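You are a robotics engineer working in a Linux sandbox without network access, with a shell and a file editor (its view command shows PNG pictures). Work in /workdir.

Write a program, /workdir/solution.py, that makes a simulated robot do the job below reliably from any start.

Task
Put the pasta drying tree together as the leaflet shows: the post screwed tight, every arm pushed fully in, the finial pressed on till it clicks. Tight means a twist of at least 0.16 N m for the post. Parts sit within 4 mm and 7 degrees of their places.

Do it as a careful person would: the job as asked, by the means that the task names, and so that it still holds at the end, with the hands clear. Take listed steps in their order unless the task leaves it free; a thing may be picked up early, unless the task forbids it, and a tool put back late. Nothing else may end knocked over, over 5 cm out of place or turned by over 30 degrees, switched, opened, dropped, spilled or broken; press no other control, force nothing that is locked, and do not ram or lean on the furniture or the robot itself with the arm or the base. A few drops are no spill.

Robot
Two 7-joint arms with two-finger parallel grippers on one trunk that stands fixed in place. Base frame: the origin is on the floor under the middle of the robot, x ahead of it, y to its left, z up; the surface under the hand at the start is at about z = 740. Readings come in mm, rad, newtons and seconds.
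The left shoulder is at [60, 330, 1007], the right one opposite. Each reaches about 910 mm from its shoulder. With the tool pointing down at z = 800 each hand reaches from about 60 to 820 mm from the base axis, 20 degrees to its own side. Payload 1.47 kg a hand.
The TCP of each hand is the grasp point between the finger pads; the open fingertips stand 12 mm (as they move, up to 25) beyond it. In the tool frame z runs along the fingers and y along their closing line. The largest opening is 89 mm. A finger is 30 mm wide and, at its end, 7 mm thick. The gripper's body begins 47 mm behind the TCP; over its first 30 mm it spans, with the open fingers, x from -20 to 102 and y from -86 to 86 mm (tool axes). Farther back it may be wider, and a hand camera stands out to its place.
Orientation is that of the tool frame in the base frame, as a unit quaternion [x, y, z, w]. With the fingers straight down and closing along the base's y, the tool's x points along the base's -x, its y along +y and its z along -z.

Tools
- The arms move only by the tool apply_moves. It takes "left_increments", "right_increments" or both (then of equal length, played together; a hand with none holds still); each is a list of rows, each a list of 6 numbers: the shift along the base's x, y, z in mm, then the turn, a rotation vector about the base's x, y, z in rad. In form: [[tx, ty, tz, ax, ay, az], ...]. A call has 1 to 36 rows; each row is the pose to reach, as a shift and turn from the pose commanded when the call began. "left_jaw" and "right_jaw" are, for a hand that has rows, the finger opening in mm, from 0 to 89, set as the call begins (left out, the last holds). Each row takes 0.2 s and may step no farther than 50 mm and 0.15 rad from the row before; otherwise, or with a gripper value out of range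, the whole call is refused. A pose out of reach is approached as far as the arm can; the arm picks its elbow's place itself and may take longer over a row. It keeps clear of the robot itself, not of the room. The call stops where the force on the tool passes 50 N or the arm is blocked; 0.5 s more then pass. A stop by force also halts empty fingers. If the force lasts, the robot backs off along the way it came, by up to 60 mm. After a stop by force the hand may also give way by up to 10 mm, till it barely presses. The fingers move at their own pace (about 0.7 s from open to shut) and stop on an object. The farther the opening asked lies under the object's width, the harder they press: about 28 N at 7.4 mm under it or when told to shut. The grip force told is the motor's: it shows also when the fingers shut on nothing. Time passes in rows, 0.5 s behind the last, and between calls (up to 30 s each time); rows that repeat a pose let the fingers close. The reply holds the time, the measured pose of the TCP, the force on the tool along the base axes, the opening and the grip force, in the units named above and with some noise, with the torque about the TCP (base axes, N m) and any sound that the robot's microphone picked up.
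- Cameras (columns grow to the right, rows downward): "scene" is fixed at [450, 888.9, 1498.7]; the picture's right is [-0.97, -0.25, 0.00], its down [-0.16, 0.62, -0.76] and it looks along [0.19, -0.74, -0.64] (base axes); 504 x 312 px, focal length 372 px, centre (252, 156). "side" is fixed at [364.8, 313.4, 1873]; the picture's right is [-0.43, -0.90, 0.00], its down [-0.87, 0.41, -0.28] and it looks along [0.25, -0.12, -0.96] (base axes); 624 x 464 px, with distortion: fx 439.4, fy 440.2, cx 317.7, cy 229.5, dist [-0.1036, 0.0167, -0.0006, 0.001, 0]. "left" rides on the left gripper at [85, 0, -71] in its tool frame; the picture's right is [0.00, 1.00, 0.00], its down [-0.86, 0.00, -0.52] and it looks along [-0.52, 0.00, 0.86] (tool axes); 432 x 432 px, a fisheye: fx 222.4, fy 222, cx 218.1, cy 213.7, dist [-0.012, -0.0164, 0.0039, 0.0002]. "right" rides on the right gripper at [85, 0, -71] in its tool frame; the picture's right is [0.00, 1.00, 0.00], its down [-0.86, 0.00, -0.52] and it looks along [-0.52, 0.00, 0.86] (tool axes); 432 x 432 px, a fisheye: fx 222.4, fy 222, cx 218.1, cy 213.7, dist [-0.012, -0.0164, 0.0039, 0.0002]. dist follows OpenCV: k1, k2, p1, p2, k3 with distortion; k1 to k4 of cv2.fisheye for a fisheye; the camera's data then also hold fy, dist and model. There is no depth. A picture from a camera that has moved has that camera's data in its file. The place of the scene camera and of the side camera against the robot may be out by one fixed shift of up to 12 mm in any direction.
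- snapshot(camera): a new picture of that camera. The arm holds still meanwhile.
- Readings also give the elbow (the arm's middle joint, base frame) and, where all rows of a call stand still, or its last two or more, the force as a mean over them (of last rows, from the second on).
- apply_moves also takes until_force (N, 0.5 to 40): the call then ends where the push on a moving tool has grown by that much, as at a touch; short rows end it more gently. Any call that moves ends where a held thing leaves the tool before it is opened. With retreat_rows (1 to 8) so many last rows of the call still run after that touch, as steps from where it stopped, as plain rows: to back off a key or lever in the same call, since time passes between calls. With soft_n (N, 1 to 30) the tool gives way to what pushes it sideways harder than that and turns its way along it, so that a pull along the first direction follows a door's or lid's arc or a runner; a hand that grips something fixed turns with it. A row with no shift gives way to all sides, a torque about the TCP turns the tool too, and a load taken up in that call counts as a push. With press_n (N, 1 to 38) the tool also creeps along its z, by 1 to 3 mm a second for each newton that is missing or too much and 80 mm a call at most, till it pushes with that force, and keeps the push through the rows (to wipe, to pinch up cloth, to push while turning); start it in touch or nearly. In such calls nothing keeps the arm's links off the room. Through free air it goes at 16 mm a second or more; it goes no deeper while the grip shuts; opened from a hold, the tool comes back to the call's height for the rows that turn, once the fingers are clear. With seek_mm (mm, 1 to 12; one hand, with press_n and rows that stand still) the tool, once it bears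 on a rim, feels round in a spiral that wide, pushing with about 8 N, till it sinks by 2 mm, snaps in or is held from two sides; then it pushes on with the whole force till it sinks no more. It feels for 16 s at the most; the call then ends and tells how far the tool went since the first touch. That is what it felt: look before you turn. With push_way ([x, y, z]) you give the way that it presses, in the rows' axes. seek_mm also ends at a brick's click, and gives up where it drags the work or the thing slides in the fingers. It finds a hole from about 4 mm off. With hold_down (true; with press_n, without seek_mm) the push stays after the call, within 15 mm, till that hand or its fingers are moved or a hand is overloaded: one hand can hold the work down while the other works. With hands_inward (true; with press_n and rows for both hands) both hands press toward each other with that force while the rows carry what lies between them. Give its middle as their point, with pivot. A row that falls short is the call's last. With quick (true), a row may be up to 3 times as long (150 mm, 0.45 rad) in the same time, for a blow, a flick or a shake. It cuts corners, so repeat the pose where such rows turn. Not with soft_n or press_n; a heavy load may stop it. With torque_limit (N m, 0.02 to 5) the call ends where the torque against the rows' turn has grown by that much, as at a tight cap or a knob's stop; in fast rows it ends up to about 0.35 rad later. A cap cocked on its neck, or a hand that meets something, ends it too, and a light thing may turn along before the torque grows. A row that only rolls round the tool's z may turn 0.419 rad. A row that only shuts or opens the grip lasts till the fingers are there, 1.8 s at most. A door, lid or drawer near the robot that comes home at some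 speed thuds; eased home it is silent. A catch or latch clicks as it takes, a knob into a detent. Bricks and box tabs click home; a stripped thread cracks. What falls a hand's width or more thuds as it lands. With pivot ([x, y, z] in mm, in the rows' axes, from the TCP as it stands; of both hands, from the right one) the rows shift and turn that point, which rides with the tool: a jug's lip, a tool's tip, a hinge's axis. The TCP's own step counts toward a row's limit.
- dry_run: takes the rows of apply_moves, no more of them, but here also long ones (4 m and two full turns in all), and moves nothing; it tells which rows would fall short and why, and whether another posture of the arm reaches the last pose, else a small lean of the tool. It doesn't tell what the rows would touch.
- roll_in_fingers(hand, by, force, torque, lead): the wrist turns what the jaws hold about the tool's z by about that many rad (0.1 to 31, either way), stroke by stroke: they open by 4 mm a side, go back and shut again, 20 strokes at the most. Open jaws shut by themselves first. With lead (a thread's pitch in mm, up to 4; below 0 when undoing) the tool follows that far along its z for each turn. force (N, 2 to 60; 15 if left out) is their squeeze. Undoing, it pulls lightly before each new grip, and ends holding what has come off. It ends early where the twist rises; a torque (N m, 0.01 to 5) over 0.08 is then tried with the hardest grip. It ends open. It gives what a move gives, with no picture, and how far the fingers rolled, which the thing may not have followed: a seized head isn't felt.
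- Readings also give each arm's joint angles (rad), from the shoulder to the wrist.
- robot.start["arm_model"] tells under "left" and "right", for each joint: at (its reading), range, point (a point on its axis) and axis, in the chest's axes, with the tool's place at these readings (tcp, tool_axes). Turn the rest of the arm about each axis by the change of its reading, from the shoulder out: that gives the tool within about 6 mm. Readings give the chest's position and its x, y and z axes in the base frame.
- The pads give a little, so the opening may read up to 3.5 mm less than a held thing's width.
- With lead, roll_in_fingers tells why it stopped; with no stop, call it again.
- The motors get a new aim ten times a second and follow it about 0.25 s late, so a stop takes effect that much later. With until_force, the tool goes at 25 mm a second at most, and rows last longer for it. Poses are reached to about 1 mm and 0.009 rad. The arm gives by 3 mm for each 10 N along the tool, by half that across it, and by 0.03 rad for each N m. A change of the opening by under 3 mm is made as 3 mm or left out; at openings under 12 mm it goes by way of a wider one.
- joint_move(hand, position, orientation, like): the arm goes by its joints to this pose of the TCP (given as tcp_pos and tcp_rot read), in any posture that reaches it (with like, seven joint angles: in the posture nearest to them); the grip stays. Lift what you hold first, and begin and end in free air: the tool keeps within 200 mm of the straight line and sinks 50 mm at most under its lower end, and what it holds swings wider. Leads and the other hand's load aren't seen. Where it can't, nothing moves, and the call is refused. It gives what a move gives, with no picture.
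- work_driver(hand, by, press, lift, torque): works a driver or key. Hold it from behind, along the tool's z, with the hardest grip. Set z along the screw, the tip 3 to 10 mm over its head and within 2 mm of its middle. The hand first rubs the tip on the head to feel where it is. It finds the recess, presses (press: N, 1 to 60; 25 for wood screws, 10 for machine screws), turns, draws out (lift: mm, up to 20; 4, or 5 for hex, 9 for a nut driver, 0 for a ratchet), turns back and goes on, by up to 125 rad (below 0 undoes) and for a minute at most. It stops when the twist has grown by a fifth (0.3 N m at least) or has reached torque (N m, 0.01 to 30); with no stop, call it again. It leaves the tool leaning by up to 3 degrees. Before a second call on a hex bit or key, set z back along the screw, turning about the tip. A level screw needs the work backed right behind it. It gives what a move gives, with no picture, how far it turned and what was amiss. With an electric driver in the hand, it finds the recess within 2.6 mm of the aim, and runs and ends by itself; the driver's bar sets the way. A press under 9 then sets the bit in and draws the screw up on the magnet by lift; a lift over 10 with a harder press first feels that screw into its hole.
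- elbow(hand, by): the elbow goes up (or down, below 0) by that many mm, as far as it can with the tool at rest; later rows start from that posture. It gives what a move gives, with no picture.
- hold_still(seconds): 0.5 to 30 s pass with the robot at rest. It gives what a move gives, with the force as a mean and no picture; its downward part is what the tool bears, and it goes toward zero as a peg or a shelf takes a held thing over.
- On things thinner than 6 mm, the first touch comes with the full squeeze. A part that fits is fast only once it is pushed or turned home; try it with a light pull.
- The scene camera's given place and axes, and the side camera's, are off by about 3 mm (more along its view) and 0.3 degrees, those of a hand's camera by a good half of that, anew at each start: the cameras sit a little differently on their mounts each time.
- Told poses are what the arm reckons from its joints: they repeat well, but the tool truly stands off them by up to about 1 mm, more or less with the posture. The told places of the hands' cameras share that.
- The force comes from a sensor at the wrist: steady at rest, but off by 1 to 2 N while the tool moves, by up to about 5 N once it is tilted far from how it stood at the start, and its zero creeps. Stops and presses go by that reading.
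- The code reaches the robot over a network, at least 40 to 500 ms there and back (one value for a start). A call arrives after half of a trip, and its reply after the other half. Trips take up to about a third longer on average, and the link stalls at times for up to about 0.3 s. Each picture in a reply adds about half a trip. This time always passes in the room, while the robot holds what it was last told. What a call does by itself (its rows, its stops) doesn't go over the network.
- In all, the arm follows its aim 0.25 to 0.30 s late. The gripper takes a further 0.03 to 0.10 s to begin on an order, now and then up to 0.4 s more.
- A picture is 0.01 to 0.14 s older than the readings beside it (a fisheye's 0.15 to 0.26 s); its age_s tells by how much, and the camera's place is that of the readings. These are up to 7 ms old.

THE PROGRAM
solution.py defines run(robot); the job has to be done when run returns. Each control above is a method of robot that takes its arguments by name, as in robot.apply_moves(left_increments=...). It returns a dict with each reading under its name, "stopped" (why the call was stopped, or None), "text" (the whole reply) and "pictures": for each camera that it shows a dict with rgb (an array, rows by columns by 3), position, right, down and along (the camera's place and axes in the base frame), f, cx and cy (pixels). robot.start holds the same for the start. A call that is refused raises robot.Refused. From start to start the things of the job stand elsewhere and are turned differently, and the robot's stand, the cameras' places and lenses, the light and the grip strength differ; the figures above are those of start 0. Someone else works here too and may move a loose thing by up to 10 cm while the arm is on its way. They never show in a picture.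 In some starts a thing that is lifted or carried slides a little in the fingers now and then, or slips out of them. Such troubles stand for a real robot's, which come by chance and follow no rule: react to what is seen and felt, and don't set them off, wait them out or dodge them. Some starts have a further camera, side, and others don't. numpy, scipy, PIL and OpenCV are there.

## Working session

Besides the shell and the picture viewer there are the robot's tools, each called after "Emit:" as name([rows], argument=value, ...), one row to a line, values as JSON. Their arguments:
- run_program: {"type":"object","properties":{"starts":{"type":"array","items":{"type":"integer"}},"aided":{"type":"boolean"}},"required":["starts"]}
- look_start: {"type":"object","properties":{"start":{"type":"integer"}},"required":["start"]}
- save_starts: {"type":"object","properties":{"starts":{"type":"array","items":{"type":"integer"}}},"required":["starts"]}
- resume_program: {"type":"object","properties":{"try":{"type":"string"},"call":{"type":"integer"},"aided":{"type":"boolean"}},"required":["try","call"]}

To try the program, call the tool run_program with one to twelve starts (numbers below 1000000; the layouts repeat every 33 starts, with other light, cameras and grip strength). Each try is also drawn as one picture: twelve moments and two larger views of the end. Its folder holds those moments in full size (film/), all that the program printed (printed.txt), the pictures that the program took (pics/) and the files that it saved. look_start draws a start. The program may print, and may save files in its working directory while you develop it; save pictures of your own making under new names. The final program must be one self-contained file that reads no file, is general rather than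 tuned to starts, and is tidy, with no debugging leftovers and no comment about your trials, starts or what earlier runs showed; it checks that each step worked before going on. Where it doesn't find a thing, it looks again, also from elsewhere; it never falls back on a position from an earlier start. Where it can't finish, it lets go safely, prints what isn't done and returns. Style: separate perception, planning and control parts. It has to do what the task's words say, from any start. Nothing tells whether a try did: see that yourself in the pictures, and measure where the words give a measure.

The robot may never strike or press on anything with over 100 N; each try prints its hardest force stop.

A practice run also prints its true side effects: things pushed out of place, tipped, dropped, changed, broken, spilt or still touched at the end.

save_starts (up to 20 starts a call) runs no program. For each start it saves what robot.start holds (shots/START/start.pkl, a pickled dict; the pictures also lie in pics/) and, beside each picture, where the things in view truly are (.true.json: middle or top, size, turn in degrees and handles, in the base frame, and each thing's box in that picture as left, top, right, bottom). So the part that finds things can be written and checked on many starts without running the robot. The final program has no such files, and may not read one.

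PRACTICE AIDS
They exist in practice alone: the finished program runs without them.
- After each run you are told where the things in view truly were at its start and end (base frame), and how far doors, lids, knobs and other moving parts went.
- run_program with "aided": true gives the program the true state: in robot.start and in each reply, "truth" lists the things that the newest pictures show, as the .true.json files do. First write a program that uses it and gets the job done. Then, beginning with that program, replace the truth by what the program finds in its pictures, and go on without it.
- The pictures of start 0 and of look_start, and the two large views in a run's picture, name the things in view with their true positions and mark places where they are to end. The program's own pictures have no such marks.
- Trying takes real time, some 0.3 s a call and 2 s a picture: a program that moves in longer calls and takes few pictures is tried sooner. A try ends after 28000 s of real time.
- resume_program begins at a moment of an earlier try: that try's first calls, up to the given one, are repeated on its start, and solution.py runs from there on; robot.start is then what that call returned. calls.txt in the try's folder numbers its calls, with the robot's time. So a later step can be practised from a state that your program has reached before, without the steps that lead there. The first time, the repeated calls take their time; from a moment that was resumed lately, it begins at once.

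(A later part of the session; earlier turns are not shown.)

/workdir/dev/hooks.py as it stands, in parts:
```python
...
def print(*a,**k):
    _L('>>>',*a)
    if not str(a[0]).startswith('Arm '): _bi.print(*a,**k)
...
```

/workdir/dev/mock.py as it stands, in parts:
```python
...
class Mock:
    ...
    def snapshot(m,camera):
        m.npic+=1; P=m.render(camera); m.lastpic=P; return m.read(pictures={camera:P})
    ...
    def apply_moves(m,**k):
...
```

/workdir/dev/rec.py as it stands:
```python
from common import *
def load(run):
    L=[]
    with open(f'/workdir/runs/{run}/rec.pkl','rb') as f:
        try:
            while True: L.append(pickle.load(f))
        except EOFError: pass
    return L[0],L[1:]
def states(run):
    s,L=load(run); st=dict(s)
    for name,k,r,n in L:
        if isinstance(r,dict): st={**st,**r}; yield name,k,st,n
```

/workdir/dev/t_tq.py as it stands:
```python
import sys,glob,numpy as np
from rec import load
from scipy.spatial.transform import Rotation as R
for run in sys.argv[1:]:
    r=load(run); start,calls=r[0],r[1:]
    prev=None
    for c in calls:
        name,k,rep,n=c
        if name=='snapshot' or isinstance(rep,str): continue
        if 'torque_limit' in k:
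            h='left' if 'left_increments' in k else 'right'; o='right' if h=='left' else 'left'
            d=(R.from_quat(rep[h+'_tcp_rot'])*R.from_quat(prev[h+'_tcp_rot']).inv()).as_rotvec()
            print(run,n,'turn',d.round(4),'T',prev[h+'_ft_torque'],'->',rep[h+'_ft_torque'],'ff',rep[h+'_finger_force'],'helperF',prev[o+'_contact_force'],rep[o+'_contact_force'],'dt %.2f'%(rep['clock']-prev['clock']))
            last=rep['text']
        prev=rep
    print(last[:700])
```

```bash
cd /workdir/dev && sed -i 's/r=load(run); start,calls=r\[0\],r\[1:\]/start,calls=load(run)/' t_tq.py && python3 t_tq.py 024_start17 024_start20 023_start11 024_start13 2>&1 | cut -c1-330
```

```text
024_start17 69 turn [-0.   -0.   -0.01] T [0.1, 0.1, -0.02] -> [-0.02, -0.07, -0.06] ff 23.8 helperF [-3.1, -2.6, 13.9] [-2.8, -2.4, 13.6] dt 1.30
024_start17 72 turn [-0.   -0.   -0.02] T [0.05, 0.01, -0.02] -> [0.01, -0.03, -0.12] ff 23.3 helperF [-3.1, -2.6, 14.1] [-3.2, -2.5, 14.3] dt 1.40
024_start17 75 turn [-0.   -0.   -0.01] T [0.03, 0.01, -0.02] -> [0.05, 0.0, -0.15] ff 24.4 helperF [-3.4, -2.5, 14.4] [-3.2, -2.5, 14.2] dt 1.30
024_start17 78 turn [-0.   -0.   -0.01] T [0.04, 0.04, -0.02] -> [0.09, 0.02, -0.12] ff 24.2 helperF [-3.4, -2.4, 14.5] [-3.3, -2.4, 14.5] dt 1.30
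024_start17 81 turn [ 0.   -0.   -0.01] T [0.1, 0.01, -0.01] -> [-0.03, -0.01, -0.13] ff 24.0 helperF [-3.4, -2.4, 14.5] [-3.3, -2.4, 14.4] dt 1.30
024_start17 84 turn [ 0.   -0.   -0.01] T [0.01, 0.04, -0.02] -> [0.04, 0.03, -0.12] ff 24.1 helperF [-3.3, -2.4, 14.4] [-3.3, -2.2, 14.4] dt 1.30
024_start17 87 turn [ 0.    0.   -0.01] T [0.0, 0.02, -0.02] -> [0.04, 0.0, -0.11] ff 23.7 helperF [-3.3, -2.3, 14.6] [-3.3, -2.3, 14.5] dt 1.20
024_start17 91 turn [ 0.   -0.   -0.01] T [0.02, 0.01, -0.01] -> [0.05, -0.01, -0.13] ff 23.4 helperF [-3.1, -2.3, 14.3] [-3.2, -2.3, 14.4] dt 1.30
024_start17 94 turn [ 0.   -0.   -0.01] T [0.07, 0.03, -0.02] -> [0.04, -0.06, -0.12] ff 24.6 helperF [-3.1, -2.2, 14.3] [-3.2, -2.3, 14.3] dt 1.30
024_start17 141 turn [-0.   -0.   -0.02] T [0.29, -0.18, -0.02] -> [0.08, 0.01, -0.23] ff 23.3 helperF [-7.6, 2.4, 15.9] [-7.3, 2.0, 15.5] dt 1.30
clock: 312.4
left_tcp_pos: [368.2, -77.4, 784.3]
left_tcp_rot: [0.885, 0.0, 0.465, 0.001]
left_contact_force: [-7.3, 2.0, 15.5]
left_still pressing with: 15
left_ft_torque: [0.13, -0.07, 0.11]
left_gripper_width: 0.0
left_finger_force: 19.2
left_joint angles: [1.321, 0.442, -0.129, 2.246, -1.566, 0.826, 2.578]
left_elbow: [108.9, 164.9, 1250.1]
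right_tcp_pos: [466.6, -73.2, 882.8]
right_tcp_rot: [0.967, -0.254, 0.003, -0.006]
right_contact_force: [0.3, 1.1, -0.4]
right_ft_torque: [0.08, 0.01, -0.23]
right_gripper_width: 41.6
right_finger_force: 23.3
right_joint angles: [0.538, 0.133, 0.024, 2.142, 0.0, 0.855, 1.075]
right_elbow: [137.1, -283.1, 1291.1]
right joints allow a turn about the too
024_start20 70 turn [ 0.   -0.   -0.04] T [-0.05, -0.02, 0.02] -> [-0.03, -0.05, -0.29] ff 27.9 helperF [-5.6, -3.6, 14.2] [-5.4, -2.6, 14.1] dt 1.10
clock: 138.8
left_tcp_pos: [528.6, 25.1, 880.3]
left_tcp_rot: [0.899, 0.438, 0.0, 0.0]
left_contact_force: [0.7, 0.9, 0.1]
left_ft_torque: [-0.03, -0.05, -0.29]
left_gripper_width: 41.2
left_finger_force: 27.9
left_joint angles: [0.592, 0.382, -0.017, 1.796, 0.009, 0.963, 1.477]
left_elbow: [192.2, 243.0, 1259.2]
right_tcp_pos: [528.8, -67.1, 791.8]
right_tcp_rot: [0.625, 0.626, 0.329, -0.33]
right_contact_force: [-5.4, -2.6, 14.1]
right_still pressing with: 15
right_ft_torque: [0.04, 0.04, -0.12]
right_gripper_width: 0.0
right_finger_force: 22.5
right_joint angles: [-0.007, 0.532, 0.25, 2.091, 1.316, 0.855, -2.461]
right_elbow: [252.9, -317.8, 1234.1]
left joints allow a turn about the tool
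023_start11 97 turn [-0.   -0.   -0.01] T [-0.05, 0.0, 0.03] -> [-0.06, -0.05, -0.21] ff 27.3 helperF [-4.1, 2.9, 14.9] [-4.6, 3.1, 15.3] dt 1.00
023_start11 100 turn [-0.   -0.   -0.02] T [-0.06, -0.02, -0.01] -> [-0.02, -0.09, -0.2] ff 27.7 helperF [-4.2, 3.1, 14.8] [-4.5, 3.3, 15.0] dt 1.00
023_start11 104 turn [ 0.   -0.   -0.02] T [-0.06, -0.04, 0.0] -> [0.0, -0.05, -0.22] ff 27.8 helperF [-4.3, 3.1, 15.0] [-4.5, 3.1, 15.2] dt 1.30
clock: 197.0
left_tcp_pos: [503.8, 43.6, 792.1]
left_tcp_rot: [0.855, -0.229, 0.45, 0.121]
left_contact_force: [-4.5, 3.1, 15.2]
left_still pressing with: 15
left_ft_torque: [0.0, -0.02, -0.05]
left_gripper_width: 0.0
left_finger_force: 22.1
left_joint angles: [0.771, 0.637, -0.173, 2.543, 0.035, -0.995, 0.127]
left_elbow: [221.1, 185.9, 1211.9]
right_tcp_pos: [582.8, -3.5, 879.2]
right_tcp_rot: [0.989, -0.15, 0.001, 0.002]
right_contact_force: [-0.4, 0.2, 0.0]
right_ft_torque: [0.0, -0.05, -0.22]
right_gripper_width: 41.2
right_finger_force: 27.8
right_joint angles: [0.607, 0.578, -0.063, 1.497, 0.033, 1.068, 0.841]
right_elbow: [228.9, -216.0, 1224.0]
right joints allow a turn about the to
024_start13 101 turn [ 0.    0.   -0.01] T [0.02, -0.02, -0.04] -> [0.08, -0.08, -0.18] ff 27.5 helperF [-3.9, 2.9, 14.3] [-4.1, 3.2, 14.2] dt 1.00
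024_start13 104 turn [ 0.   -0.01 -0.02] T [-0.01, 0.02, 0.01] -> [0.05, -0.08, -0.24] ff 27.6 helperF [-4.0, 3.2, 14.2] [-3.8, 2.8, 13.9] dt 1.10
clock: 201.8
left_tcp_pos: [423.3, -64.6, 791.9]
left_tcp_rot: [0.878, 0.119, 0.46, -0.06]
left_contact_force: [-3.8, 2.8, 13.9]
left_still pressing with: 15
left_ft_torque: [0.22, -0.15, 0.26]
left_gripper_width: 0.0
left_finger_force: 21.9
left_joint angles: [1.314, 0.534, -0.211, 2.077, -1.292, 0.885, 2.461]
left_elbow: [119.8, 146.1, 1233.0]
right_tcp_pos: [512.4, -38.4, 881.5]
right_tcp_rot: [0.979, -0.203, 0.006, -0.005]
right_contact_force: [0.7, 1.1, 0.4]
right_ft_torque: [0.05, -0.08, -0.24]
right_gripper_width: 42.1
right_finger_force: 27.6
right_joint angles: [0.803, 0.316, -0.253, 1.906, 0.098, 0.916, 0.913]
right_elbow: [166.1, -239.1, 1269.9]
right joints allow a turn about the
```

```bash
cd /workdir && mv dev/stress.json dev/stress_a.json && sed -n 90,100p runs/024_start17/calls.txt | cut -c1-160 && cat > solution.py <<'E'
import numpy as np
from scipy.spatial.transform import Rotation as R
def run(robot):
    st=dict(robot.start)
    def go(rows,tag,**k):
        p=R.from_quat(st['left_tcp_rot']); t=st['left_ft_torque'][2]
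        r=robot.apply_moves(left_increments=rows,**k); st.update(r)
        print(tag,'turn %.3f'%(R.from_quat(r['left_tcp_rot'])*p.inv()).as_rotvec()[2],'T',t,'->',r['left_ft_torque'][2],'helperT',r['right_ft_torque'],'z',r['left_tcp_pos'][2],(r['stopped'] or '')[:40],r.get('heard'))
        return r
    Z=[[0]*6]
    def roll(a,step,lim):
        n=int(abs(a)/step); 
        return go([[0,0,0,0,0,a*(i+1)/n] for i in range(n)],'roll %.2f step %.3f lim %.2f'%(a,step,lim),torque_limit=lim)
    for lim in (0.1,0.15,0.2,0.25,0.3):
        go(Z,'grip',left_jaw=0); go(Z,'grip',left_jaw=0)
        r=roll(0.15,0.005,lim); go(Z,'open',left_jaw=60)
        if not r['stopped']: break
    for step,lim in ((0.01,0.27),(0.005,0.27),(0.005,0.27),(0.01,0.35),(0.01,0.45),(0.01,0.6),(0.01,0.8),(0.01,1.1)):
        go(Z,'grip',left_jaw=0); go(Z,'grip',left_jaw=0)
        r=roll(-35*step,step,lim); go(Z*3,'hold'); go(Z,'open',left_jaw=60)
E
```

```text
90 193.9 s apply_moves
91 195.2 s apply_moves
92 196.5 s apply_moves
93 198.3 s apply_moves
94 199.6 s apply_moves
95 200.9 s apply_moves
96 202.8 s apply_moves
97 204.7 s apply_moves
98 206.1 s apply_moves
99 209.1 s joint_move
100 213.2 s joint_move
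```

Emit:
resume_program(try="024_start17", call=95, aided=true)

```text
start 17: the program ran to its end; ended at 316 s after 60 calls; force stops 0; side effects: pt base is still touched; picture: runs/025_start17/film.png
truly, at the start (base frame, mm): round tree base middle [467.0, -75.0, 759.0], turned -144.0 degrees; drilled head middle [748.0, 10.0, 826.0], turned -177.0 degrees; dowel arm middle [470.0, 174.0, 760.0], turned -82.0 degrees; dowel arm middle [420.0, -369.0, 760.0], turned -65.0 degrees; dowel arm middle [513.0, 180.0, 760.0], turned -82.0 degrees; dowel arm middle [460.0, -351.0, 760.0], turned -65.0 degrees; dowel arm middle [557.0, 186.0, 760.0], turned -82.0 degrees; dowel arm middle [500.0, -332.0, 760.0], turned -65.0 degrees; dowel arm middle [601.0, 193.0, 760.0], turned -82.0 degrees; dowel arm middle [540.0, -314.0, 760.0], turned -65.0 degrees; post middle [393.0, 144.0, 761.0], turned 115.0 degrees; ball finial middle [683.0, -72.0, 758.0], turned 164.0 degrees; dowel rest middle [535.0, 183.0, 750.0], turned -82.0 degrees; dowel rest middle [480.0, -341.0, 750.0], turned -65.0 degrees; leaflet middle [757.0, 308.0, 873.0], turned -89.0 degrees
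truly, at the end (base frame, mm): round tree base middle [466.0, -74.0, 759.0], turned -142.0 degrees; drilled head middle [748.0, 10.0, 826.0], turned -177.0 degrees; dowel arm middle [470.0, 174.0, 760.0], turned -82.0 degrees; dowel arm middle [420.0, -369.0, 760.0], turned -65.0 degrees; dowel arm middle [513.0, 180.0, 760.0], turned -82.0 degrees; dowel arm middle [460.0, -351.0, 760.0], turned -65.0 degrees; dowel arm middle [557.0, 186.0, 760.0], turned -82.0 degrees; dowel arm middle [500.0, -332.0, 760.0], turned -65.0 degrees; dowel arm middle [601.0, 193.0, 760.0], turned -82.0 degrees; dowel arm middle [540.0, -314.0, 760.0], turned -65.0 degrees; post middle [466.0, -74.0, 833.0], turned 63.0 degrees; ball finial middle [683.0, -72.0, 758.0], turned 164.0 degrees; dowel rest middle [480.0, -341.0, 750.0], turned -65.0 degrees; dowel rest middle [535.0, 183.0, 750.0], turned -82.0 degrees
-0.02 helperT [-0.1, 0.11, 0.12] z 885.3  None
grip turn 0.000 T -0.02 -> -0.01 helperT [-0.09, 0.12, 0.13] z 885.3  None
roll -0.18 step 0.005 lim 0.27 turn -0.007 T -0.01 -> 0.05 helperT [-0.08, 0.12, 0.11] z 885.3 stopped in row 5 (left hand): the torque None
hold turn 0.000 T 0.05 -> 0.01 helperT [-0.09, 0.11, 0.06] z 885.3  None
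open turn 0.000 T 0.01 -> 0.0 helperT [-0.09, 0.12, 0.11] z 885.5  None
grip turn 0.000 T 0.0 -> -0.01 helperT [-0.08, 0.13, 0.14] z 885.6  None
grip turn 0.000 T -0.01 -> -0.01 helperT [-0.09, 0.12, 0.08] z 885.6  None
roll -0.35 step 0.010 lim 0.35 turn -0.069 T -0.01 -> -0.03 helperT [-0.09, 0.12, 0.11] z 885.6 stopped in row 10 (left hand): the torqu None
hold turn 0.000 T -0.03 -> -0.06 helperT [-0.08, 0.11, 0.11] z 885.6  None
open turn 0.000 T -0.06 -> -0.01 helperT [-0.09, 0.11, 0.12] z 885.8  None
grip turn 0.000 T -0.01 -> -0.02 helperT [-0.09, 0.11, 0.07] z 886.0  None
grip turn 0.000 T -0.02 -> -0.02 helperT [-0.09, 0.11, 0.06] z 886.0  None
roll -0.35 step 0.010 lim 0.45 turn -0.011 T -0.02 -> -0.09 helperT [-0.08, 0.12, 0.1] z 886.0 stopped in row 4 (left hand): the torque None
hold turn 0.000 T -0.09 -> -0.11 helperT [-0.09, 0.11, 0.06] z 886.0  None
open turn 0.004 T -0.11 -> -0.01 helperT [-0.09, 0.11, 0.09] z 886.1  None
grip turn -0.000 T -0.01 -> -0.01 helperT [-0.09, 0.1, 0.08] z 886.5  None
grip turn 0.000 T -0.01 -> 0.0 helperT [-0.08, 0.11, 0.11] z 886.5  None
roll -0.35 step 0.010 lim 0.60 turn -0.035 T 0.0 -> 0.07 helperT [-0.08, 0.11, 0.09] z 886.4 stopped in row 6 (left hand): the torque None
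hold turn 0.000 T 0.07 -> 0.03 helperT [-0.08, 0.12, 0.09] z 886.4  None
open turn 0.000 T 0.03 -> -0.01 helperT [-0.07, 0.11, 0.12] z 886.6  None
grip turn 0.000 T -0.01 -> -0.01 helperT [-0.09, 0.11, 0.08] z 886.8  None
grip turn 0.000 T -0.01 -> 0.0 helperT [-0.07, 0.12, 0.11] z 886.8  None
roll -0.35 step 0.010 lim 0.80 turn -0.334 T 0.0 -> 0.39 helperT [-0.07, 0.14, 0.1] z 886.8  None
hold turn 0.000 T 0.39 -> 0.37 helperT [-0.09, 0.13, 0.11] z 886.8  None
open turn -0.017 T 0.37 -> 0.0 helperT [-0.07, 0.15, 0.1] z 886.5  None
grip turn 0.000 T 0.0 -> 0.0 helperT [-0.08, 0.13, 0.05] z 887.0  None
grip turn -0.000 T 0.0 -> 0.0 helperT [-0.1, 0.13, 0.09] z 886.8  None
roll -0.35 step 0.010 lim 1.10 turn -0.341 T 0.0 -> 0.21 helperT [-0.06, 0.16, 0.06] z 886.9  None
hold turn 0.000 T 0.21 -> 0.18 helperT [-0.08, 0.14, 0.09] z 886.8  None
open turn -0.010 T 0.18 -> 0.0 helperT [-0.07, 0.17, 0.1] z 886.4  None
```

```bash
cd /workdir && cat runs/025_start17/printed.txt | grep -v "^grip" | cut -c1-190
```

```text
roll 0.15 step 0.005 lim 0.10 turn 0.003 T -0.01 -> -0.04 helperT [-0.1, 0.12, 0.13] z 882.8 stopped in row 3 (left hand): the torque None
open turn 0.000 T -0.04 -> -0.02 helperT [-0.09, 0.12, 0.07] z 882.9  None
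roll 0.15 step 0.005 lim 0.15 turn 0.002 T -0.02 -> -0.03 helperT [-0.12, 0.11, 0.11] z 883.2 stopped in row 4 (left hand): the torque None
open turn 0.000 T -0.03 -> -0.01 helperT [-0.12, 0.11, 0.08] z 883.2  None
roll 0.15 step 0.005 lim 0.20 turn 0.000 T 0.0 -> -0.02 helperT [-0.11, 0.12, 0.12] z 883.4 stopped in row 3 (left hand): the torque None
open turn 0.000 T -0.02 -> -0.01 helperT [-0.11, 0.11, 0.15] z 883.5  None
roll 0.15 step 0.005 lim 0.25 turn 0.012 T -0.01 -> 0.07 helperT [-0.1, 0.12, 0.09] z 883.8 stopped in row 4 (left hand): the torque None
open turn 0.000 T 0.07 -> -0.01 helperT [-0.09, 0.12, 0.11] z 883.9  None
roll 0.15 step 0.005 lim 0.30 turn 0.100 T -0.02 -> -0.05 helperT [-0.1, 0.12, 0.12] z 884.2 stopped in row 24 (left hand): the torqu None
open turn 0.000 T -0.05 -> -0.01 helperT [-0.09, 0.12, 0.08] z 884.3  None
roll -0.35 step 0.010 lim 0.27 turn -0.009 T -0.01 -> -0.06 helperT [-0.1, 0.12, 0.12] z 884.7 stopped in row 3 (left hand): the torque None
hold turn 0.000 T -0.06 -> -0.08 helperT [-0.09, 0.13, 0.12] z 884.7  None
open turn 0.009 T -0.08 -> -0.01 helperT [-0.1, 0.11, 0.12] z 884.9  None
roll -0.18 step 0.005 lim 0.27 turn -0.009 T -0.01 -> -0.08 helperT [-0.08, 0.11, 0.11] z 885.1 stopped in row 3 (left hand): the torque None
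hold turn 0.000 T -0.08 -> -0.1 helperT [-0.1, 0.12, 0.12] z 885.1  None
open turn 0.000 T -0.1 -> -0.01 helperT [-0.1, 0.12, 0.11] z 885.2  None
roll -0.18 step 0.005 lim 0.27 turn -0.007 T -0.01 -> 0.05 helperT [-0.08, 0.12, 0.11] z 885.3 stopped in row 5 (left hand): the torque None
hold turn 0.000 T 0.05 -> 0.01 helperT [-0.09, 0.11, 0.06] z 885.3  None
open turn 0.000 T 0.01 -> 0.0 helperT [-0.09, 0.12, 0.11] z 885.5  None
roll -0.35 step 0.010 lim 0.35 turn -0.069 T -0.01 -> -0.03 helperT [-0.09, 0.12, 0.11] z 885.6 stopped in row 10 (left hand): the torqu None
hold turn 0.000 T -0.03 -> -0.06 helperT [-0.08, 0.11, 0.11] z 885.6  None
open turn 0.000 T -0.06 -> -0.01 helperT [-0.09, 0.11, 0.12] z 885.8  None
roll -0.35 step 0.010 lim 0.45 turn -0.011 T -0.02 -> -0.09 helperT [-0.08, 0.12, 0.1] z 886.0 stopped in row 4 (left hand): the torque None
hold turn 0.000 T -0.09 -> -0.11 helperT [-0.09, 0.11, 0.06] z 886.0  None
open turn 0.004 T -0.11 -> -0.01 helperT [-0.09, 0.11, 0.09] z 886.1  None
roll -0.35 step 0.010 lim 0.60 turn -0.035 T 0.0 -> 0.07 helperT [-0.08, 0.11, 0.09] z 886.4 stopped in row 6 (left hand): the torque None
hold turn 0.000 T 0.07 -> 0.03 helperT [-0.08, 0.12, 0.09] z 886.4  None
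open turn 0.000 T 0.03 -> -0.01 helperT [-0.07, 0.11, 0.12] z 886.6  None
roll -0.35 step 0.010 lim 0.80 turn -0.334 T 0.0 -> 0.39 helperT [-0.07, 0.14, 0.1] z 886.8  None
hold turn 0.000 T 0.39 -> 0.37 helperT [-0.09, 0.13, 0.11] z 886.8  None
open turn -0.017 T 0.37 -> 0.0 helperT [-0.07, 0.15, 0.1] z 886.5  None
roll -0.35 step 0.010 lim 1.10 turn -0.341 T 0.0 -> 0.21 helperT [-0.06, 0.16, 0.06] z 886.9  None
hold turn 0.000 T 0.21 -> 0.18 helperT [-0.08, 0.14, 0.09] z 886.8  None
open turn -0.010 T 0.18 -> 0.0 helperT [-0.07, 0.17, 0.1] z 886.4  None
```

```bash
cd /workdir && cat > solution.py <<'E'
import numpy as np
from scipy.spatial.transform import Rotation as R
def run(robot):
    st=dict(robot.start)
    def yaw():
        t=robot.snapshot(camera='right').get('truth') or []
        return [(x['name'][:5],x.get('yaw'),x['centre'][2]) for x in t if x['name'] in('post','round tree base')]
    def head():
        m=R.from_quat(st['left_tcp_rot']).as_matrix(); return np.degrees(np.arctan2(m[1,0],m[0,0]))
    def go(rows,tag,look=True,**k):
        r=robot.apply_moves(left_increments=rows,**k); st.update(r)
        if tag: print(tag,'hand %.1f'%head(),'T',r['left_ft_torque'][2],(r['stopped'] or '')[:18],r.get('heard') or '',yaw() if look else '')
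        return r
    Z=[[0]*6]
    def roll(a,step,look=True,**k):
        n=max(1,round(abs(a)/step))
        return go([[0,0,0,0,0,a*(i+1)/n] for i in range(n)],'roll %.3f'%a,look,**k)
    def grip(): go(Z,'',left_jaw=0); go(Z,'grip',left_jaw=0)
    def rel(): go(Z,'open',left_jaw=60)
    print(robot.snapshot(camera='right').get('truth')[:2])
    grip(); roll(-0.8,0.04,torque_limit=0.27); rel()
    grip()
    for i in range(6): roll(0.012,0.012)
    rel(); grip()
    for i in range(12): roll(-0.015,0.015)
    rel(); grip()
    for i in range(8): roll(0.015,0.015)
    rel()
    r=robot.roll_in_fingers(hand='left',by=1.0,torque=0.3,lead=1.25); st.update(r)
    print([l for l in r['text'].split('\n') if not l.startswith(('left_','right_','chest','truth'))][:8],yaw())
    grip()
    for i in range(8): roll(0.012,0.012)
    rel()
E
```

```text
(no output)
```

Emit:
resume_program(try="024_start17", call=67, aided=true)

```text
start 17: the program ran to its end; ended at 262 s after 98 calls; force stops 0; side effects: pt base is still touched; picture: runs/026_start17/film.png
truly, at the start (base frame, mm): round tree base middle [467.0, -75.0, 759.0], turned -144.0 degrees; drilled head middle [748.0, 10.0, 826.0], turned -177.0 degrees; dowel arm middle [470.0, 174.0, 760.0], turned -82.0 degrees; dowel arm middle [420.0, -369.0, 760.0], turned -65.0 degrees; dowel arm middle [513.0, 180.0, 760.0], turned -82.0 degrees; dowel arm middle [460.0, -351.0, 760.0], turned -65.0 degrees; dowel arm middle [557.0, 186.0, 760.0], turned -82.0 degrees; dowel arm middle [500.0, -332.0, 760.0], turned -65.0 degrees; dowel arm middle [601.0, 193.0, 760.0], turned -82.0 degrees; dowel arm middle [540.0, -314.0, 760.0], turned -65.0 degrees; post middle [393.0, 144.0, 761.0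], turned 115.0 degrees; ball finial middle [683.0, -72.0, 758.0], turned 164.0 degrees; dowel rest middle [535.0, 183.0, 750.0], turned -82.0 degrees; dowel rest middle [480.0, -341.0, 750.0], turned -65.0 degrees; leaflet middle [757.0, 308.0, 873.0], turned -89.0 degrees
truly, at the end (base frame, mm): round tree base middle [466.0, -74.0, 759.0], turned -142.0 degrees; drilled head middle [748.0, 10.0, 826.0], turned -177.0 degrees; dowel arm middle [470.0, 174.0, 760.0], turned -82.0 degrees; dowel arm middle [420.0, -369.0, 760.0], turned -65.0 degrees; dowel arm middle [513.0, 180.0, 760.0], turned -82.0 degrees; dowel arm middle [460.0, -351.0, 760.0], turned -65.0 degrees; dowel arm middle [557.0, 186.0, 760.0], turned -82.0 degrees; dowel arm middle [500.0, -332.0, 760.0], turned -65.0 degrees; dowel arm middle [601.0, 193.0, 760.0], turned -82.0 degrees; dowel arm middle [540.0, -314.0, 760.0], turned -65.0 degrees; post middle [466.0, -74.0, 833.0], turned 69.0 degrees; ball finial middle [683.0, -72.0, 758.0], turned 164.0 degrees; dowel rest middle [480.0, -341.0, 750.0], turned -65.0 degrees; dowel rest middle [535.0, 183.0, 750.0], turned -82.0 degrees
, 63.0, 833.0)]
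roll -0.015 hand 50.1 T 0.49   [('round', -142.0, 759.0), ('post', 63.0, 833.0)]
roll -0.015 hand 49.2 T 0.55   [('round', -142.0, 759.0), ('post', 63.0, 833.0)]
roll -0.015 hand 48.2 T 0.55   [('round', -142.0, 759.0), ('post', 63.0, 833.0)]
roll -0.015 hand 47.6 T 0.59   [('round', -142.0, 759.0), ('post', 63.0, 833.0)]
roll -0.015 hand 46.5 T 0.59   [('round', -142.0, 759.0), ('post', 63.0, 833.0)]
roll -0.015 hand 45.6 T 0.51   [('round', -142.0, 759.0), ('post', 63.0, 833.0)]
roll -0.015 hand 44.8 T 0.49   [('round', -142.0, 759.0), ('post', 63.0, 833.0)]
roll -0.015 hand 43.7 T 0.45   [('round', -142.0, 759.0), ('post', 63.0, 833.0)]
open hand 43.2 T -0.01   [('round', -142.0, 759.0), ('post', 63.0, 833.0)]
grip hand 43.2 T -0.01   [('round', -142.0, 759.0), ('post', 63.0, 833.0)]
roll 0.015 hand 43.2 T -0.25   [('round', -142.0, 759.0), ('post', 63.0, 833.0)]
roll 0.015 hand 44.2 T -0.3   [('round', -142.0, 759.0), ('post', 64.0, 833.0)]
roll 0.015 hand 45.0 T -0.31   [('round', -142.0, 759.0), ('post', 64.0, 833.0)]
roll 0.015 hand 45.6 T -0.31   [('round', -142.0, 759.0), ('post', 65.0, 833.0)]
roll 0.015 hand 46.8 T -0.31   [('round', -142.0, 759.0), ('post', 66.0, 833.0)]
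roll 0.015 hand 47.5 T -0.32   [('round', -142.0, 759.0), ('post', 67.0, 833.0)]
roll 0.015 hand 48.5 T -0.28   [('round', -142.0, 759.0), ('post', 68.0, 833.0)]
roll 0.015 hand 49.2 T -0.31   [('round', -142.0, 759.0), ('post', 69.0, 833.0)]
open hand 49.8 T -0.02   [('round', -142.0, 759.0), ('post', 69.0, 833.0)]
['clock: 241.4', 'fingers rolled: 0.017', 'strokes: 2', 'stopped: the twist at the wrist rose to the torque asked for'] [('round', -142.0, 759.0), ('post', 64.0, 833.0)]
grip hand 39.5 T -0.01   [('round', -142.0, 759.0), ('post', 64.0, 833.0)]
roll 0.012 hand 39.6 T -0.27   [('round', -142.0, 759.0), ('post', 65.0, 833.0)]
roll 0.012 hand 40.2 T -0.3   [('round', -142.0, 759.0), ('post', 65.0, 833.0)]
roll 0.012 hand 41.1 T -0.3   [('round', -142.0, 759.0), ('post', 66.0, 833.0)]
roll 0.012 hand 41.6 T -0.31   [('round', -142.0, 759.0), ('post', 66.0, 833.0)]
roll 0.012 hand 42.6 T -0.29   [('round', -142.0, 759.0), ('post', 68.0, 833.0)]
roll 0.012 hand 43.1 T -0.31   [('round', -142.0, 759.0), ('post', 68.0, 833.0)]
roll 0.012 hand 43.6 T -0.31   [('round', -142.0, 759.0), ('post', 68.0, 833.0)]
roll 0.012 hand 44.4 T -0.29   [('round', -142.0, 759.0), ('post', 69.0, 833.0)]
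open hand 44.9 T 0.0   [('round', -142.0, 759.0), ('post', 69.0, 833.0)]
```

```bash
cd /workdir && cat runs/026_start17/printed.txt | cut -c1-600
```

```text
[{'name': 'round tree base', 'centre': [466.0, -74.0, 759.0], 'size': [190.0, 190.0, 38.0], 'yaw': -142.0, 'tilt': 0, 'foot_top_z': [740.0, 778.0]}, {'name': 'drilled head', 'centre': [748.0, 10.0, 826.0], 'size': [42.0, 42.0, 172.0], 'yaw': -177.0, 'tilt': 0, 'foot_top_z': [740.0, 912.0]}]
grip hand 49.2 T -0.01   [('round', -142.0, 759.0), ('post', 63.0, 833.0)]
roll -0.800 hand 48.7 T -0.17 stopped in row 2 (  [('round', -142.0, 759.0), ('post', 63.0, 833.0)]
open hand 49.2 T -0.01   [('round', -142.0, 759.0), ('post', 63.0, 833.0)]
grip hand 49.2 T 0.0   [('round', -142.0, 759.0), ('post', 63.0, 833.0)]
roll 0.012 hand 49.3 T -0.24   [('round', -142.0, 759.0), ('post', 63.0, 833.0)]
roll 0.012 hand 49.9 T -0.28   [('round', -142.0, 759.0), ('post', 63.0, 833.0)]
roll 0.012 hand 50.7 T -0.31   [('round', -142.0, 759.0), ('post', 64.0, 833.0)]
roll 0.012 hand 51.2 T -0.31   [('round', -142.0, 759.0), ('post', 64.0, 833.0)]
roll 0.012 hand 52.0 T -0.3   [('round', -142.0, 759.0), ('post', 65.0, 833.0)]
roll 0.012 hand 52.5 T -0.31   [('round', -142.0, 759.0), ('post', 65.0, 833.0)]
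open hand 53.0 T -0.01   [('round', -142.0, 759.0), ('post', 65.0, 833.0)]
grip hand 53.0 T -0.04   [('round', -142.0, 759.0), ('post', 65.0, 833.0)]
roll -0.015 hand 52.9 T 0.24   [('round', -142.0, 759.0), ('post', 65.0, 833.0)]
roll -0.015 hand 52.2 T 0.28   [('round', -142.0, 759.0), ('post', 64.0, 833.0)]
roll -0.015 hand 51.1 T 0.28   [('round', -142.0, 759.0), ('post', 63.0, 833.0)]
roll -0.015 hand 50.7 T 0.29   [('round', -142.0, 759.0), ('post', 63.0, 833.0)]
roll -0.015 hand 50.1 T 0.49   [('round', -142.0, 759.0), ('post', 63.0, 833.0)]
roll -0.015 hand 49.2 T 0.55   [('round', -142.0, 759.0), ('post', 63.0, 833.0)]
roll -0.015 hand 48.2 T 0.55   [('round', -142.0, 759.0), ('post', 63.0, 833.0)]
roll -0.015 hand 47.6 T 0.59   [('round', -142.0, 759.0), ('post', 63.0, 833.0)]
roll -0.015 hand 46.5 T 0.59   [('round', -142.0, 759.0), ('post', 63.0, 833.0)]
roll -0.015 hand 45.6 T 0.51   [('round', -142.0, 759.0), ('post', 63.0, 833.0)]
roll -0.015 hand 44.8 T 0.49   [('round', -142.0, 759.0), ('post', 63.0, 833.0)]
roll -0.015 hand 43.7 T 0.45   [('round', -142.0, 759.0), ('post', 63.0, 833.0)]
open hand 43.2 T -0.01   [('round', -142.0, 759.0), ('post', 63.0, 833.0)]
grip hand 43.2 T -0.01   [('round', -142.0, 759.0), ('post', 63.0, 833.0)]
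roll 0.015 hand 43.2 T -0.25   [('round', -142.0, 759.0), ('post', 63.0, 833.0)]
roll 0.015 hand 44.2 T -0.3   [('round', -142.0, 759.0), ('post', 64.0, 833.0)]
roll 0.015 hand 45.0 T -0.31   [('round', -142.0, 759.0), ('post', 64.0, 833.0)]
roll 0.015 hand 45.6 T -0.31   [('round', -142.0, 759.0), ('post', 65.0, 833.0)]
roll 0.015 hand 46.8 T -0.31   [('round', -142.0, 759.0), ('post', 66.0, 833.0)]
roll 0.015 hand 47.5 T -0.32   [('round', -142.0, 759.0), ('post', 67.0, 833.0)]
roll 0.015 hand 48.5 T -0.28   [('round', -142.0, 759.0), ('post', 68.0, 833.0)]
roll 0.015 hand 49.2 T -0.31   [('round', -142.0, 759.0), ('post', 69.0, 833.0)]
open hand 49.8 T -0.02   [('round', -142.0, 759.0), ('post', 69.0, 833.0)]
['clock: 241.4', 'fingers rolled: 0.017', 'strokes: 2', 'stopped: the twist at the wrist rose to the torque asked for'] [('round', -142.0, 759.0), ('post', 64.0, 833.0)]
grip hand 39.5 T -0.01   [('round', -142.0, 759.0), ('post', 64.0, 833.0)]
roll 0.012 hand 39.6 T -0.27   [('round', -142.0, 759.0), ('post', 65.0, 833.0)]
roll 0.012 hand 40.2 T -0.3   [('round', -142.0, 759.0), ('post', 65.0, 833.0)]
roll 0.012 hand 41.1 T -0.3   [('round', -142.0, 759.0), ('post', 66.0, 833.0)]
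roll 0.012 hand 41.6 T -0.31   [('round', -142.0, 759.0), ('post', 66.0, 833.0)]
roll 0.012 hand 42.6 T -0.29   [('round', -142.0, 759.0), ('post', 68.0, 833.0)]
roll 0.012 hand 43.1 T -0.31   [('round', -142.0, 759.0), ('post', 68.0, 833.0)]
roll 0.012 hand 43.6 T -0.31   [('round', -142.0, 759.0), ('post', 68.0, 833.0)]
roll 0.012 hand 44.4 T -0.29   [('round', -142.0, 759.0), ('post', 69.0, 833.0)]
open hand 44.9 T 0.0   [('round', -142.0, 759.0), ('post', 69.0, 833.0)]
```

```bash
cd /workdir && cat dev/ed.py && n=$(grep -n "test drop arm" runs/024_start21/log.txt | cut -d: -f1) && sed -n "$((n-3)),$((n+175))p" runs/024_start21/log.txt | grep -v "^\[[0-9 ]*\]   [LR] \(J\|1 \)" | cut -c1-150
```

```text
class Ed:
    def __init__(s,p): s.p='/workdir/'+p
    def __call__(s,a,b):
        t=open(s.p).read(); assert t.count(a)>=1,('MISSING',a); open(s.p,'w').write(t.replace(a,b))
A,B,C,D,E,H,M=(Ed(p) for p in ('src/a_model.py','src/b_perception.py','src/c_planning.py','src/d_control.py','src/e_task.py','dev/hooks.py','dev/mock.py'))
[234 464]   R 13 [ 540.7   -9.4 1049.3] F [-1.   1.5  0.2] Tz -0.01 w 42.0  
[236 468]   L 7 [556.8 167.7 977.8] F [ 0.  -0.3  0.1] Tz -0.02 w 12.1  
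[236 468] !!! test drop arm
[237 469]   L 2 [557.8 168.7 977.8] F [0.  0.  0.1] Tz -0.03 w 33.7  
[238 470]   L 2 [557.7 168.7 977.8] F [0.  0.  0.2] Tz -0.02 w 0.0  
[238 470] >>> Setback: the arm slipped out of the fingers.
[238 470] == take_stock
[240 474]   L 7 [568.8 296.7 978.4] F [0.  0.  0.3] Tz -0.01 w 29.9  
[242 477]   R 3 [ 541.1  -10.2 1089.3] F [-0.3  0.3  0. ] Tz 0.0 w 60.1  
[245 484]   snap left
[246 484]   snap right
[246 484]     find arm 760 | 1.85 [558.  137.4] ERR [  1.  -14.6   1. ]
[246 484]     find arm 746 | 1.95 [563.6 151.8] ERR [  6.6  -0.2 -13. ]
[246 484]     find arm 772 | 1.68 [553.6 135.4] ERR [ -3.4 -16.6  13. ]
[246 484]     armpattern 40 was 40 [0.2 0.3 0.2]
[246 484] == inspect
[248 489]   snap left
[250 491]   snap left
[250 491]     fit arm share 1.00 moved [-1.6  0.1  0. ] turn 0.3 at [558.  72. 746.] ERR [  5.5  -0.1 -13. ]
[250 491]     fit arm share 1.00 moved [-7.2  3.6 24. ] turn 10.1 at [550.8  75.7 770. ] ERR [ 2.5  2.1 -2.3]
[250 491]     fit arm share 1.00 moved [-5.3  2.3 17.3] turn 10.1 at [550.6  74.4 770.3] ERR [ 2.3  0.8 -2.1]
[250 491]     fit arm share 1.00 moved [-3.4  0.9 10.5] turn 10.0 at [550.5  73.1 770.5] ERR [ 2.2 -0.5 -1.8]
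[250 491]     fit arm share 1.00 moved [-1.6 -0.5  3.7] turn 10.1 at [550.3  71.8 770.7] ERR [ 2.1 -1.8 -1.6]
[250 491]     fit arm share 1.00 moved [ 0.3 -1.8 -3.1] turn 10.1 at [550.2  70.5 770.9] ERR [ 1.9 -3.1 -1.4]
[250 491]     fit arm share 1.00 moved [ 2.2 -3.1 -9.8] turn 10.1 at [550.   69.2 771.2] ERR [ 1.8 -4.4 -1.1]
[250 491]     triangulated arm [559.5 154.1 756.7] [ 10.9  98.  -16.6] ERR [ 2.5  2.1 -2.3]
[250 491] == fit_arm
[250 491] GRASP right arm [ 667.5 -187.8  760. ] tilt 45 drop 11 sense 1 cost 1.0
[254 503]   R 2 [ 685.2 -240.   826.9] F [-0.1  0.7  0.6] Tz 0.0 w 27.9  
[255 503]   snap right
[255 503]     fit arm share 0.96 moved [-3.8 -2.7  0. ] turn 0.0 at [ 701.8 -260.9  760. ] ERR [-0.2 -0.5  0. ]
[256 504]   R 2 [ 680.9 -242.4  826.9] F [-0.3  0.5  0.1] Tz -0.04 w 27.9  
[257 508]   R 16 [ 677.8 -220.8  776.9] F [-0.3  0.2  0.2] Tz -0.04 w 27.9 until_=4  
[259 511]   R 2 [ 676.9 -220.8  794.9] F [-0.1  0.5  0.2] Tz -0.02 w 12.1  
[260 512]   R 4 [ 686.1 -246.8  842.8] F [0.  0.5 0.1] Tz -0.02 w 12.1  
[264 520]   snap left
[264 520]     fit base share 1.00 moved [-0.4  1.   0. ] turn 0.0 at [540.5  -8.  740. ] ERR [ 1.5 -0.   0. ]
[264 520]     fit head share 0.92 moved [-0.3  1.9  0. ] turn 0.0 at [540.1  -6.1 876. ] ERR [1.1 1.9 0. ]
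[265 522]   L 2 [ 540.    -6.4 1082.6] F [ 0.  -0.1  0. ] Tz -0.01 w 62.0  
[266 524]   L 10 [ 540.3   -6.5 1042.2] F [0.1 0.  0.3] Tz 0.0 w 62.0 until_=4  
[267 524]   snap left
[267 524]     fit head share 0.89 moved [-0.2  0.1  0. ] turn 0.0 at [539.9  -6.1 876. ] ERR [0.9 1.9 0. ]
[268 526]   L 2 [ 540.2   -6.5 1042.2] F [ 0.1 -0.1  0.2] Tz 0.0 w 62.0  
[269 527]   L 2 [ 540.4   -6.2 1042.1] F [0. 0. 0.] Tz -0.01 w 62.0  
[271 533]   L 15 [ 539.3   -6.4 1042.2] F [-0.4 -1.6 -0.1] Tz 0.01 w 41.6  
[273 536]   L 8 [ 539.8   -6.2 1041.9] F [0. 0. 0.] Tz -0.01 w 60.1  
[276 542]   R 7 [ 597.1 -175.5  976.6] F [-0.5  0.5 -0.3] Tz -0.06 w 12.1  
[277 544]   R 4 [ 586.3 -143.6  976.8] F [-0.5  0.5 -0.1] Tz -0.07 w 12.1  
[278 544]   snap right
[278 544]     fit head share 0.83 moved [-0.8 -0.3  0. ] turn 0.0 at [539.1  -6.3 876. ] ERR [-0.9  1.7  0. ]
[278 544]     fit arm share 1.00 moved [ 0.2 -2.  -0.1] turn 0.1 at [550.5 -39.2 959.2] ERR [ 0.3 -1.9 -0.4]
[278 544]     hole 3 turn -0.2 rise -2.2 share 1.00
[279 546]   R 2 [ 586.  -144.4  976.8] F [-0.4  0.2 -0.2] Tz -0.07 w 12.1  
[280 551]   R 29 [ 572.9 -106.   976.8] F [-0.2 -0.5 -0.1] Tz -0.06 w 12.1 until_=5 STOP stopped in row 21 (right hand): the force on the tool changed
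[280 551]     short 3.8 arm
[281 552]   R 5 [ 572.9 -105.3  977.1] F [ 0.9 -6.3  1.4] Tz 0.04 w 12.1 press_=7  
[283 556]   R 3 [ 574.7 -112.2 1008.6] F [-0.5  0.2  0.4] Tz -0.08 w 29.7  
[284 557]   R 2 [ 577.3 -118.6 1009.7] F [-0.3  0.8  0.4] Tz -0.04 w 29.7  
[285 559]   R 6 [ 522.2 -205.2 1024.2] F [-0.4  0.8  0.4] Tz -0.04 w 29.7  
[286 559]   snap right
[286 559]     fit arm share 1.00 moved [ 0.8 -1.8 -0.1] turn 1.6 at [537.1   0.4 959.4] ERR [ 0.3 -0.1 -1.2]
[286 559]     protrusion 3 2.0
[286 559] >>> Arm 4 is in its hole.
[286 559] == push_arm
[290 563]   snap left
[290 563]     fit head share 0.88 moved [0.3 0.7 0. ] turn 0.0 at [539.4  -5.6 876. ] ERR [0.4 1.4 0. ]
[291 565]   L 2 [ 539.4   -5.1 1044.2] F [ 0.3 -0.3 -0.3] Tz 0.0 w 60.1  
[292 566]   L 2 [ 539.4   -5.2 1044.1] F [ 0.  -0.1 -0.1] Tz -0.01 w 60.1  
[294 568]   L 2 [ 539.4   -5.4 1044.2] F [ 0.  -0.5 -0.2] Tz -0.01 w 42.0  
[296 569]   snap right
[296 569]     fit arm share 1.00 moved [-0.1  0.2  0. ] turn 0.8 at [536.4   3.1 959.5] ERR [-1.2  2.  -1.1]
[296 569]     protrusion 3 -0.2
[297 571]   R 3 [ 602.7 -204.6  960.5] F [-0.8  0.8 -0.1] Tz -0.08 w 0.0  
[298 575]   R 20 [ 595.3 -178.3  961.1] F [-0.5 -0.3  0.3] Tz -0.1 w 0.0 until_=5 STOP stopped in row 16 (right hand): the force on the tool changed b
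[299 577]   R 5 [ 594.9 -177.4  961.5] F [ 1.7 -6.1  1. ] Tz -0.07 w 0.0 press_=7  
[300 578]   R 4 [ 613.3 -227.   964.9] F [-0.7  0.5  0.1] Tz -0.08 w 0.0  
[301 579]   R 2 [ 615.8 -232.3  966. ] F [-0.6  0.4  0. ] Tz -0.08 w 0.0  
[301 579] == fit_arm
[301 579] GRASP right arm [ 705.8 -166.5  760. ] tilt 45 drop 11 sense 1 cost 1.4
[304 584]   R 2 [ 715.4 -223.9  826.1] F [-0.3  0.5  0.1] Tz -0.04 w 27.9  
[305 584]   snap right
[305 584]     fit arm share 0.95 moved [-3.6 -3.2  0. ] turn 0.2 at [ 740.5 -240.   760. ] ERR [-0.5 -0.5  0. ]
[306 586]   R 2 [ 712.  -226.9  826.3] F [-0.5  0.6  0.3] Tz -0.07 w 27.9  
[307 589]   R 16 [ 714.6 -201.3  776.7] F [0.1 0.6 0.5] Tz 0.0 w 27.9 until_=4  
[309 592]   R 2 [ 713.8 -201.   794.2] F [-0.5  0.7  0.4] Tz -0.06 w 12.1  
[310 593]   R 4 [ 714.6 -232.1  842.5] F [-0.6  0.5  0. ] Tz -0.09 w 12.1  
[313 596]   snap left
[313 596]     fit head share 0.89 moved [0. 0. 0.] turn 0.0 at [539.4  -5.6 876. ] ERR [0.4 1.4 0. ]
[314 598]   L 2 [ 539.3   -5.1 1046.8] F [-0.1 -0.1  0. ] Tz 0.0 w 60.5  
[315 599]   L 2 [ 539.6   -4.9 1046.7] F [ 0.  -0.2  0.2] Tz -0.01 w 60.5  
[317 604]   L 13 [ 539.5   -5.9 1046.9] F [-0.2 -1.9 -0.1] Tz 0.0 w 42.0  
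[319 608]   L 7 [ 539.7   -5.2 1046.8] F [ 0.  -0.1  0. ] Tz 0.0 w 60.1  
[322 612]   R 7 [ 597.1 -175.3  992.8] F [-0.7  0.4 -0.1] Tz -0.09 w 12.1  
[323 614]   R 4 [ 586.5 -144.3  992.7] F [-0.4  0.9 -0.2] Tz -0.04 w 12.1  
[324 614]   snap right
[324 614]     fit head share 0.60 moved [-0.5 -0.2  0. ] turn 0.0 at [538.9  -5.7 876. ] ERR [-1.1  2.3  0. ]
[324 614]     fit arm share 0.94 moved [-0.3 -1.8 -0.1] turn 0.3 at [549.6 -38.4 975.7] ERR [ 0.7 -1.  -0.5]
[324 614]     hole 4 turn 2.2 rise -3.1 share 1.00
[325 615]   R 2 [ 590.9 -142.9  992.9] F [-1.   0.8  0.1] Tz -0.09 w 12.1  
[326 620]   R 29 [ 577.3 -105.3  993.5] F [-0.2 -0.3 -0.2] Tz -0.05 w 12.1 until_=5 STOP stopped in row 22 (right hand): the force on the tool changed
[326 620]     short 3.7 arm
[327 622]   R 5 [ 576.8 -104.3  993. ] F [ 0.9 -6.6  0.6] Tz 0.05 w 12.1 press_=7  
[329 625]   R 3 [ 581.4 -117.4 1025.5] F [-1.1  1.   0. ] Tz -0.1 w 29.7  
[330 627]   R 6 [ 525.8 -203.8 1040.4] F [-0.6  1.   0. ] Tz -0.05 w 29.7  
[331 627]   snap right
[331 627]     fit arm share 1.00 moved [ 0.9 -2.2 -0.1] turn 0.3 at [536.7   0.5 975.4] ERR [-0.2 -0.3 -1.2]
[331 627]     protrusion 4 2.3
[331 627] >>> Arm 5 is in its hole.
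[331 627] == fit_arm
[331 627] GRASP right arm [ 745.1 -146.1  760. ] tilt 35 drop 8 sense 1 cost 3.7
[333 630]   R 2 [ 741.4 -203.4  829.2] F [-0.4  0.6  0. ] Tz -0.06 w 29.7  
[334 630]   snap right
[334 630]     fit arm share 0.95 moved [-4.1 -2.9  0. ] turn 0.1 at [ 779.2 -219.3  760. ] ERR [ 0.1 -1.   0. ]
[335 632]   R 2 [ 736.7 -206.2  829.4] F [-0.5  0.8  0. ] Tz -0.09 w 29.7  
[336 636]   R 16 [ 748.7 -179.8  779.7] F [-0.8  0.9  1.1] Tz -0.1 w 29.7 until_=4  
[338 638]   R 2 [ 748.1 -180.8  797.2] F [-0.7  0.7  0.1] Tz -0.1 w 11.7  
[339 640]   R 4 [ 737.8 -210.   841.7] F [-0.7  0.7 -0.2] Tz -0.11 w 11.7  
[342 643]   snap left
[342 643]     fit head share 0.93 moved [ 0.9 -0.2  0. ] turn 0.0 at [539.9  -5.9 876. ] ERR [0.9 2.1 0. ]
[343 644]   L 2 [ 540.1   -5.9 1048.9] F [ 0.1 -0.1  0.3] Tz -0.01 w 60.5  
[344 646]   L 2 [ 540.    -5.3 1048.6] F [ 0.1 -0.4  0.3] Tz -0.01 w 60.5  
[346 651]   L 13 [ 540.7   -5.7 1049. ] F [ 0.1 -2.6  0.3] Tz -0.03 w 42.0  
[348 654]   L 7 [ 540.6   -5.  1049. ] F [ 0.  -0.1  0.2] Tz 0.0 w 60.1  
[351 659]   R 7 [ 597.5 -173.8 1012.4] F [-1.   0.8  0.2] Tz -0.07 w 11.7  
[352 661]   R 4 [ 586.8 -142.9 1012.4] F [-1.2  0.7 -0.1] Tz -0.1 w 11.7  
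[353 661]   snap right
[353 661]     fit head share 0.53 moved [-0.2 -0.1  0. ] turn 0.0 at [539.7  -6.  876. ] ERR [-0.3  2.   0. ]
[353 661]     fit arm share 1.00 moved [ 0.1 -1.6 -0.1] turn 0.1 at [551.1 -38.8 991.4] ERR [ 1.  -1.5  0.3]
[353 661]     hole 5 turn 0.3 rise -2.4 share 1.00
[354 662]   R 2 [ 586.9 -142.9 1012.4] F [-1.1  0.7 -0.2] Tz -0.09 w 11.7  
[355 668]   R 29 [ 574.1 -104.  1013.3] F [-0.8  0.2 -0.3] Tz -0.1 w 11.7 until_=5 STOP stopped in row 23 (right hand): the force on the tool changed 
[355 668]     short 2.9 arm
[357 670]   R 3 [ 577.8 -114.4 1045.8] F [-1.   0.6  0.1] Tz -0.08 w 29.7  
[358 672]   R 6 [ 522.3 -201.1 1060.9] F [-0.8  0.8  0.1] Tz -0.06 w 29.7  
[359 672]   snap right
[359 672]     fit arm share 1.00 moved [ 0.7 -1.6 -0.1] turn 0.2 at [537.4   0.9 991.4] ERR [-0.2 -0.5 -1.2]
```

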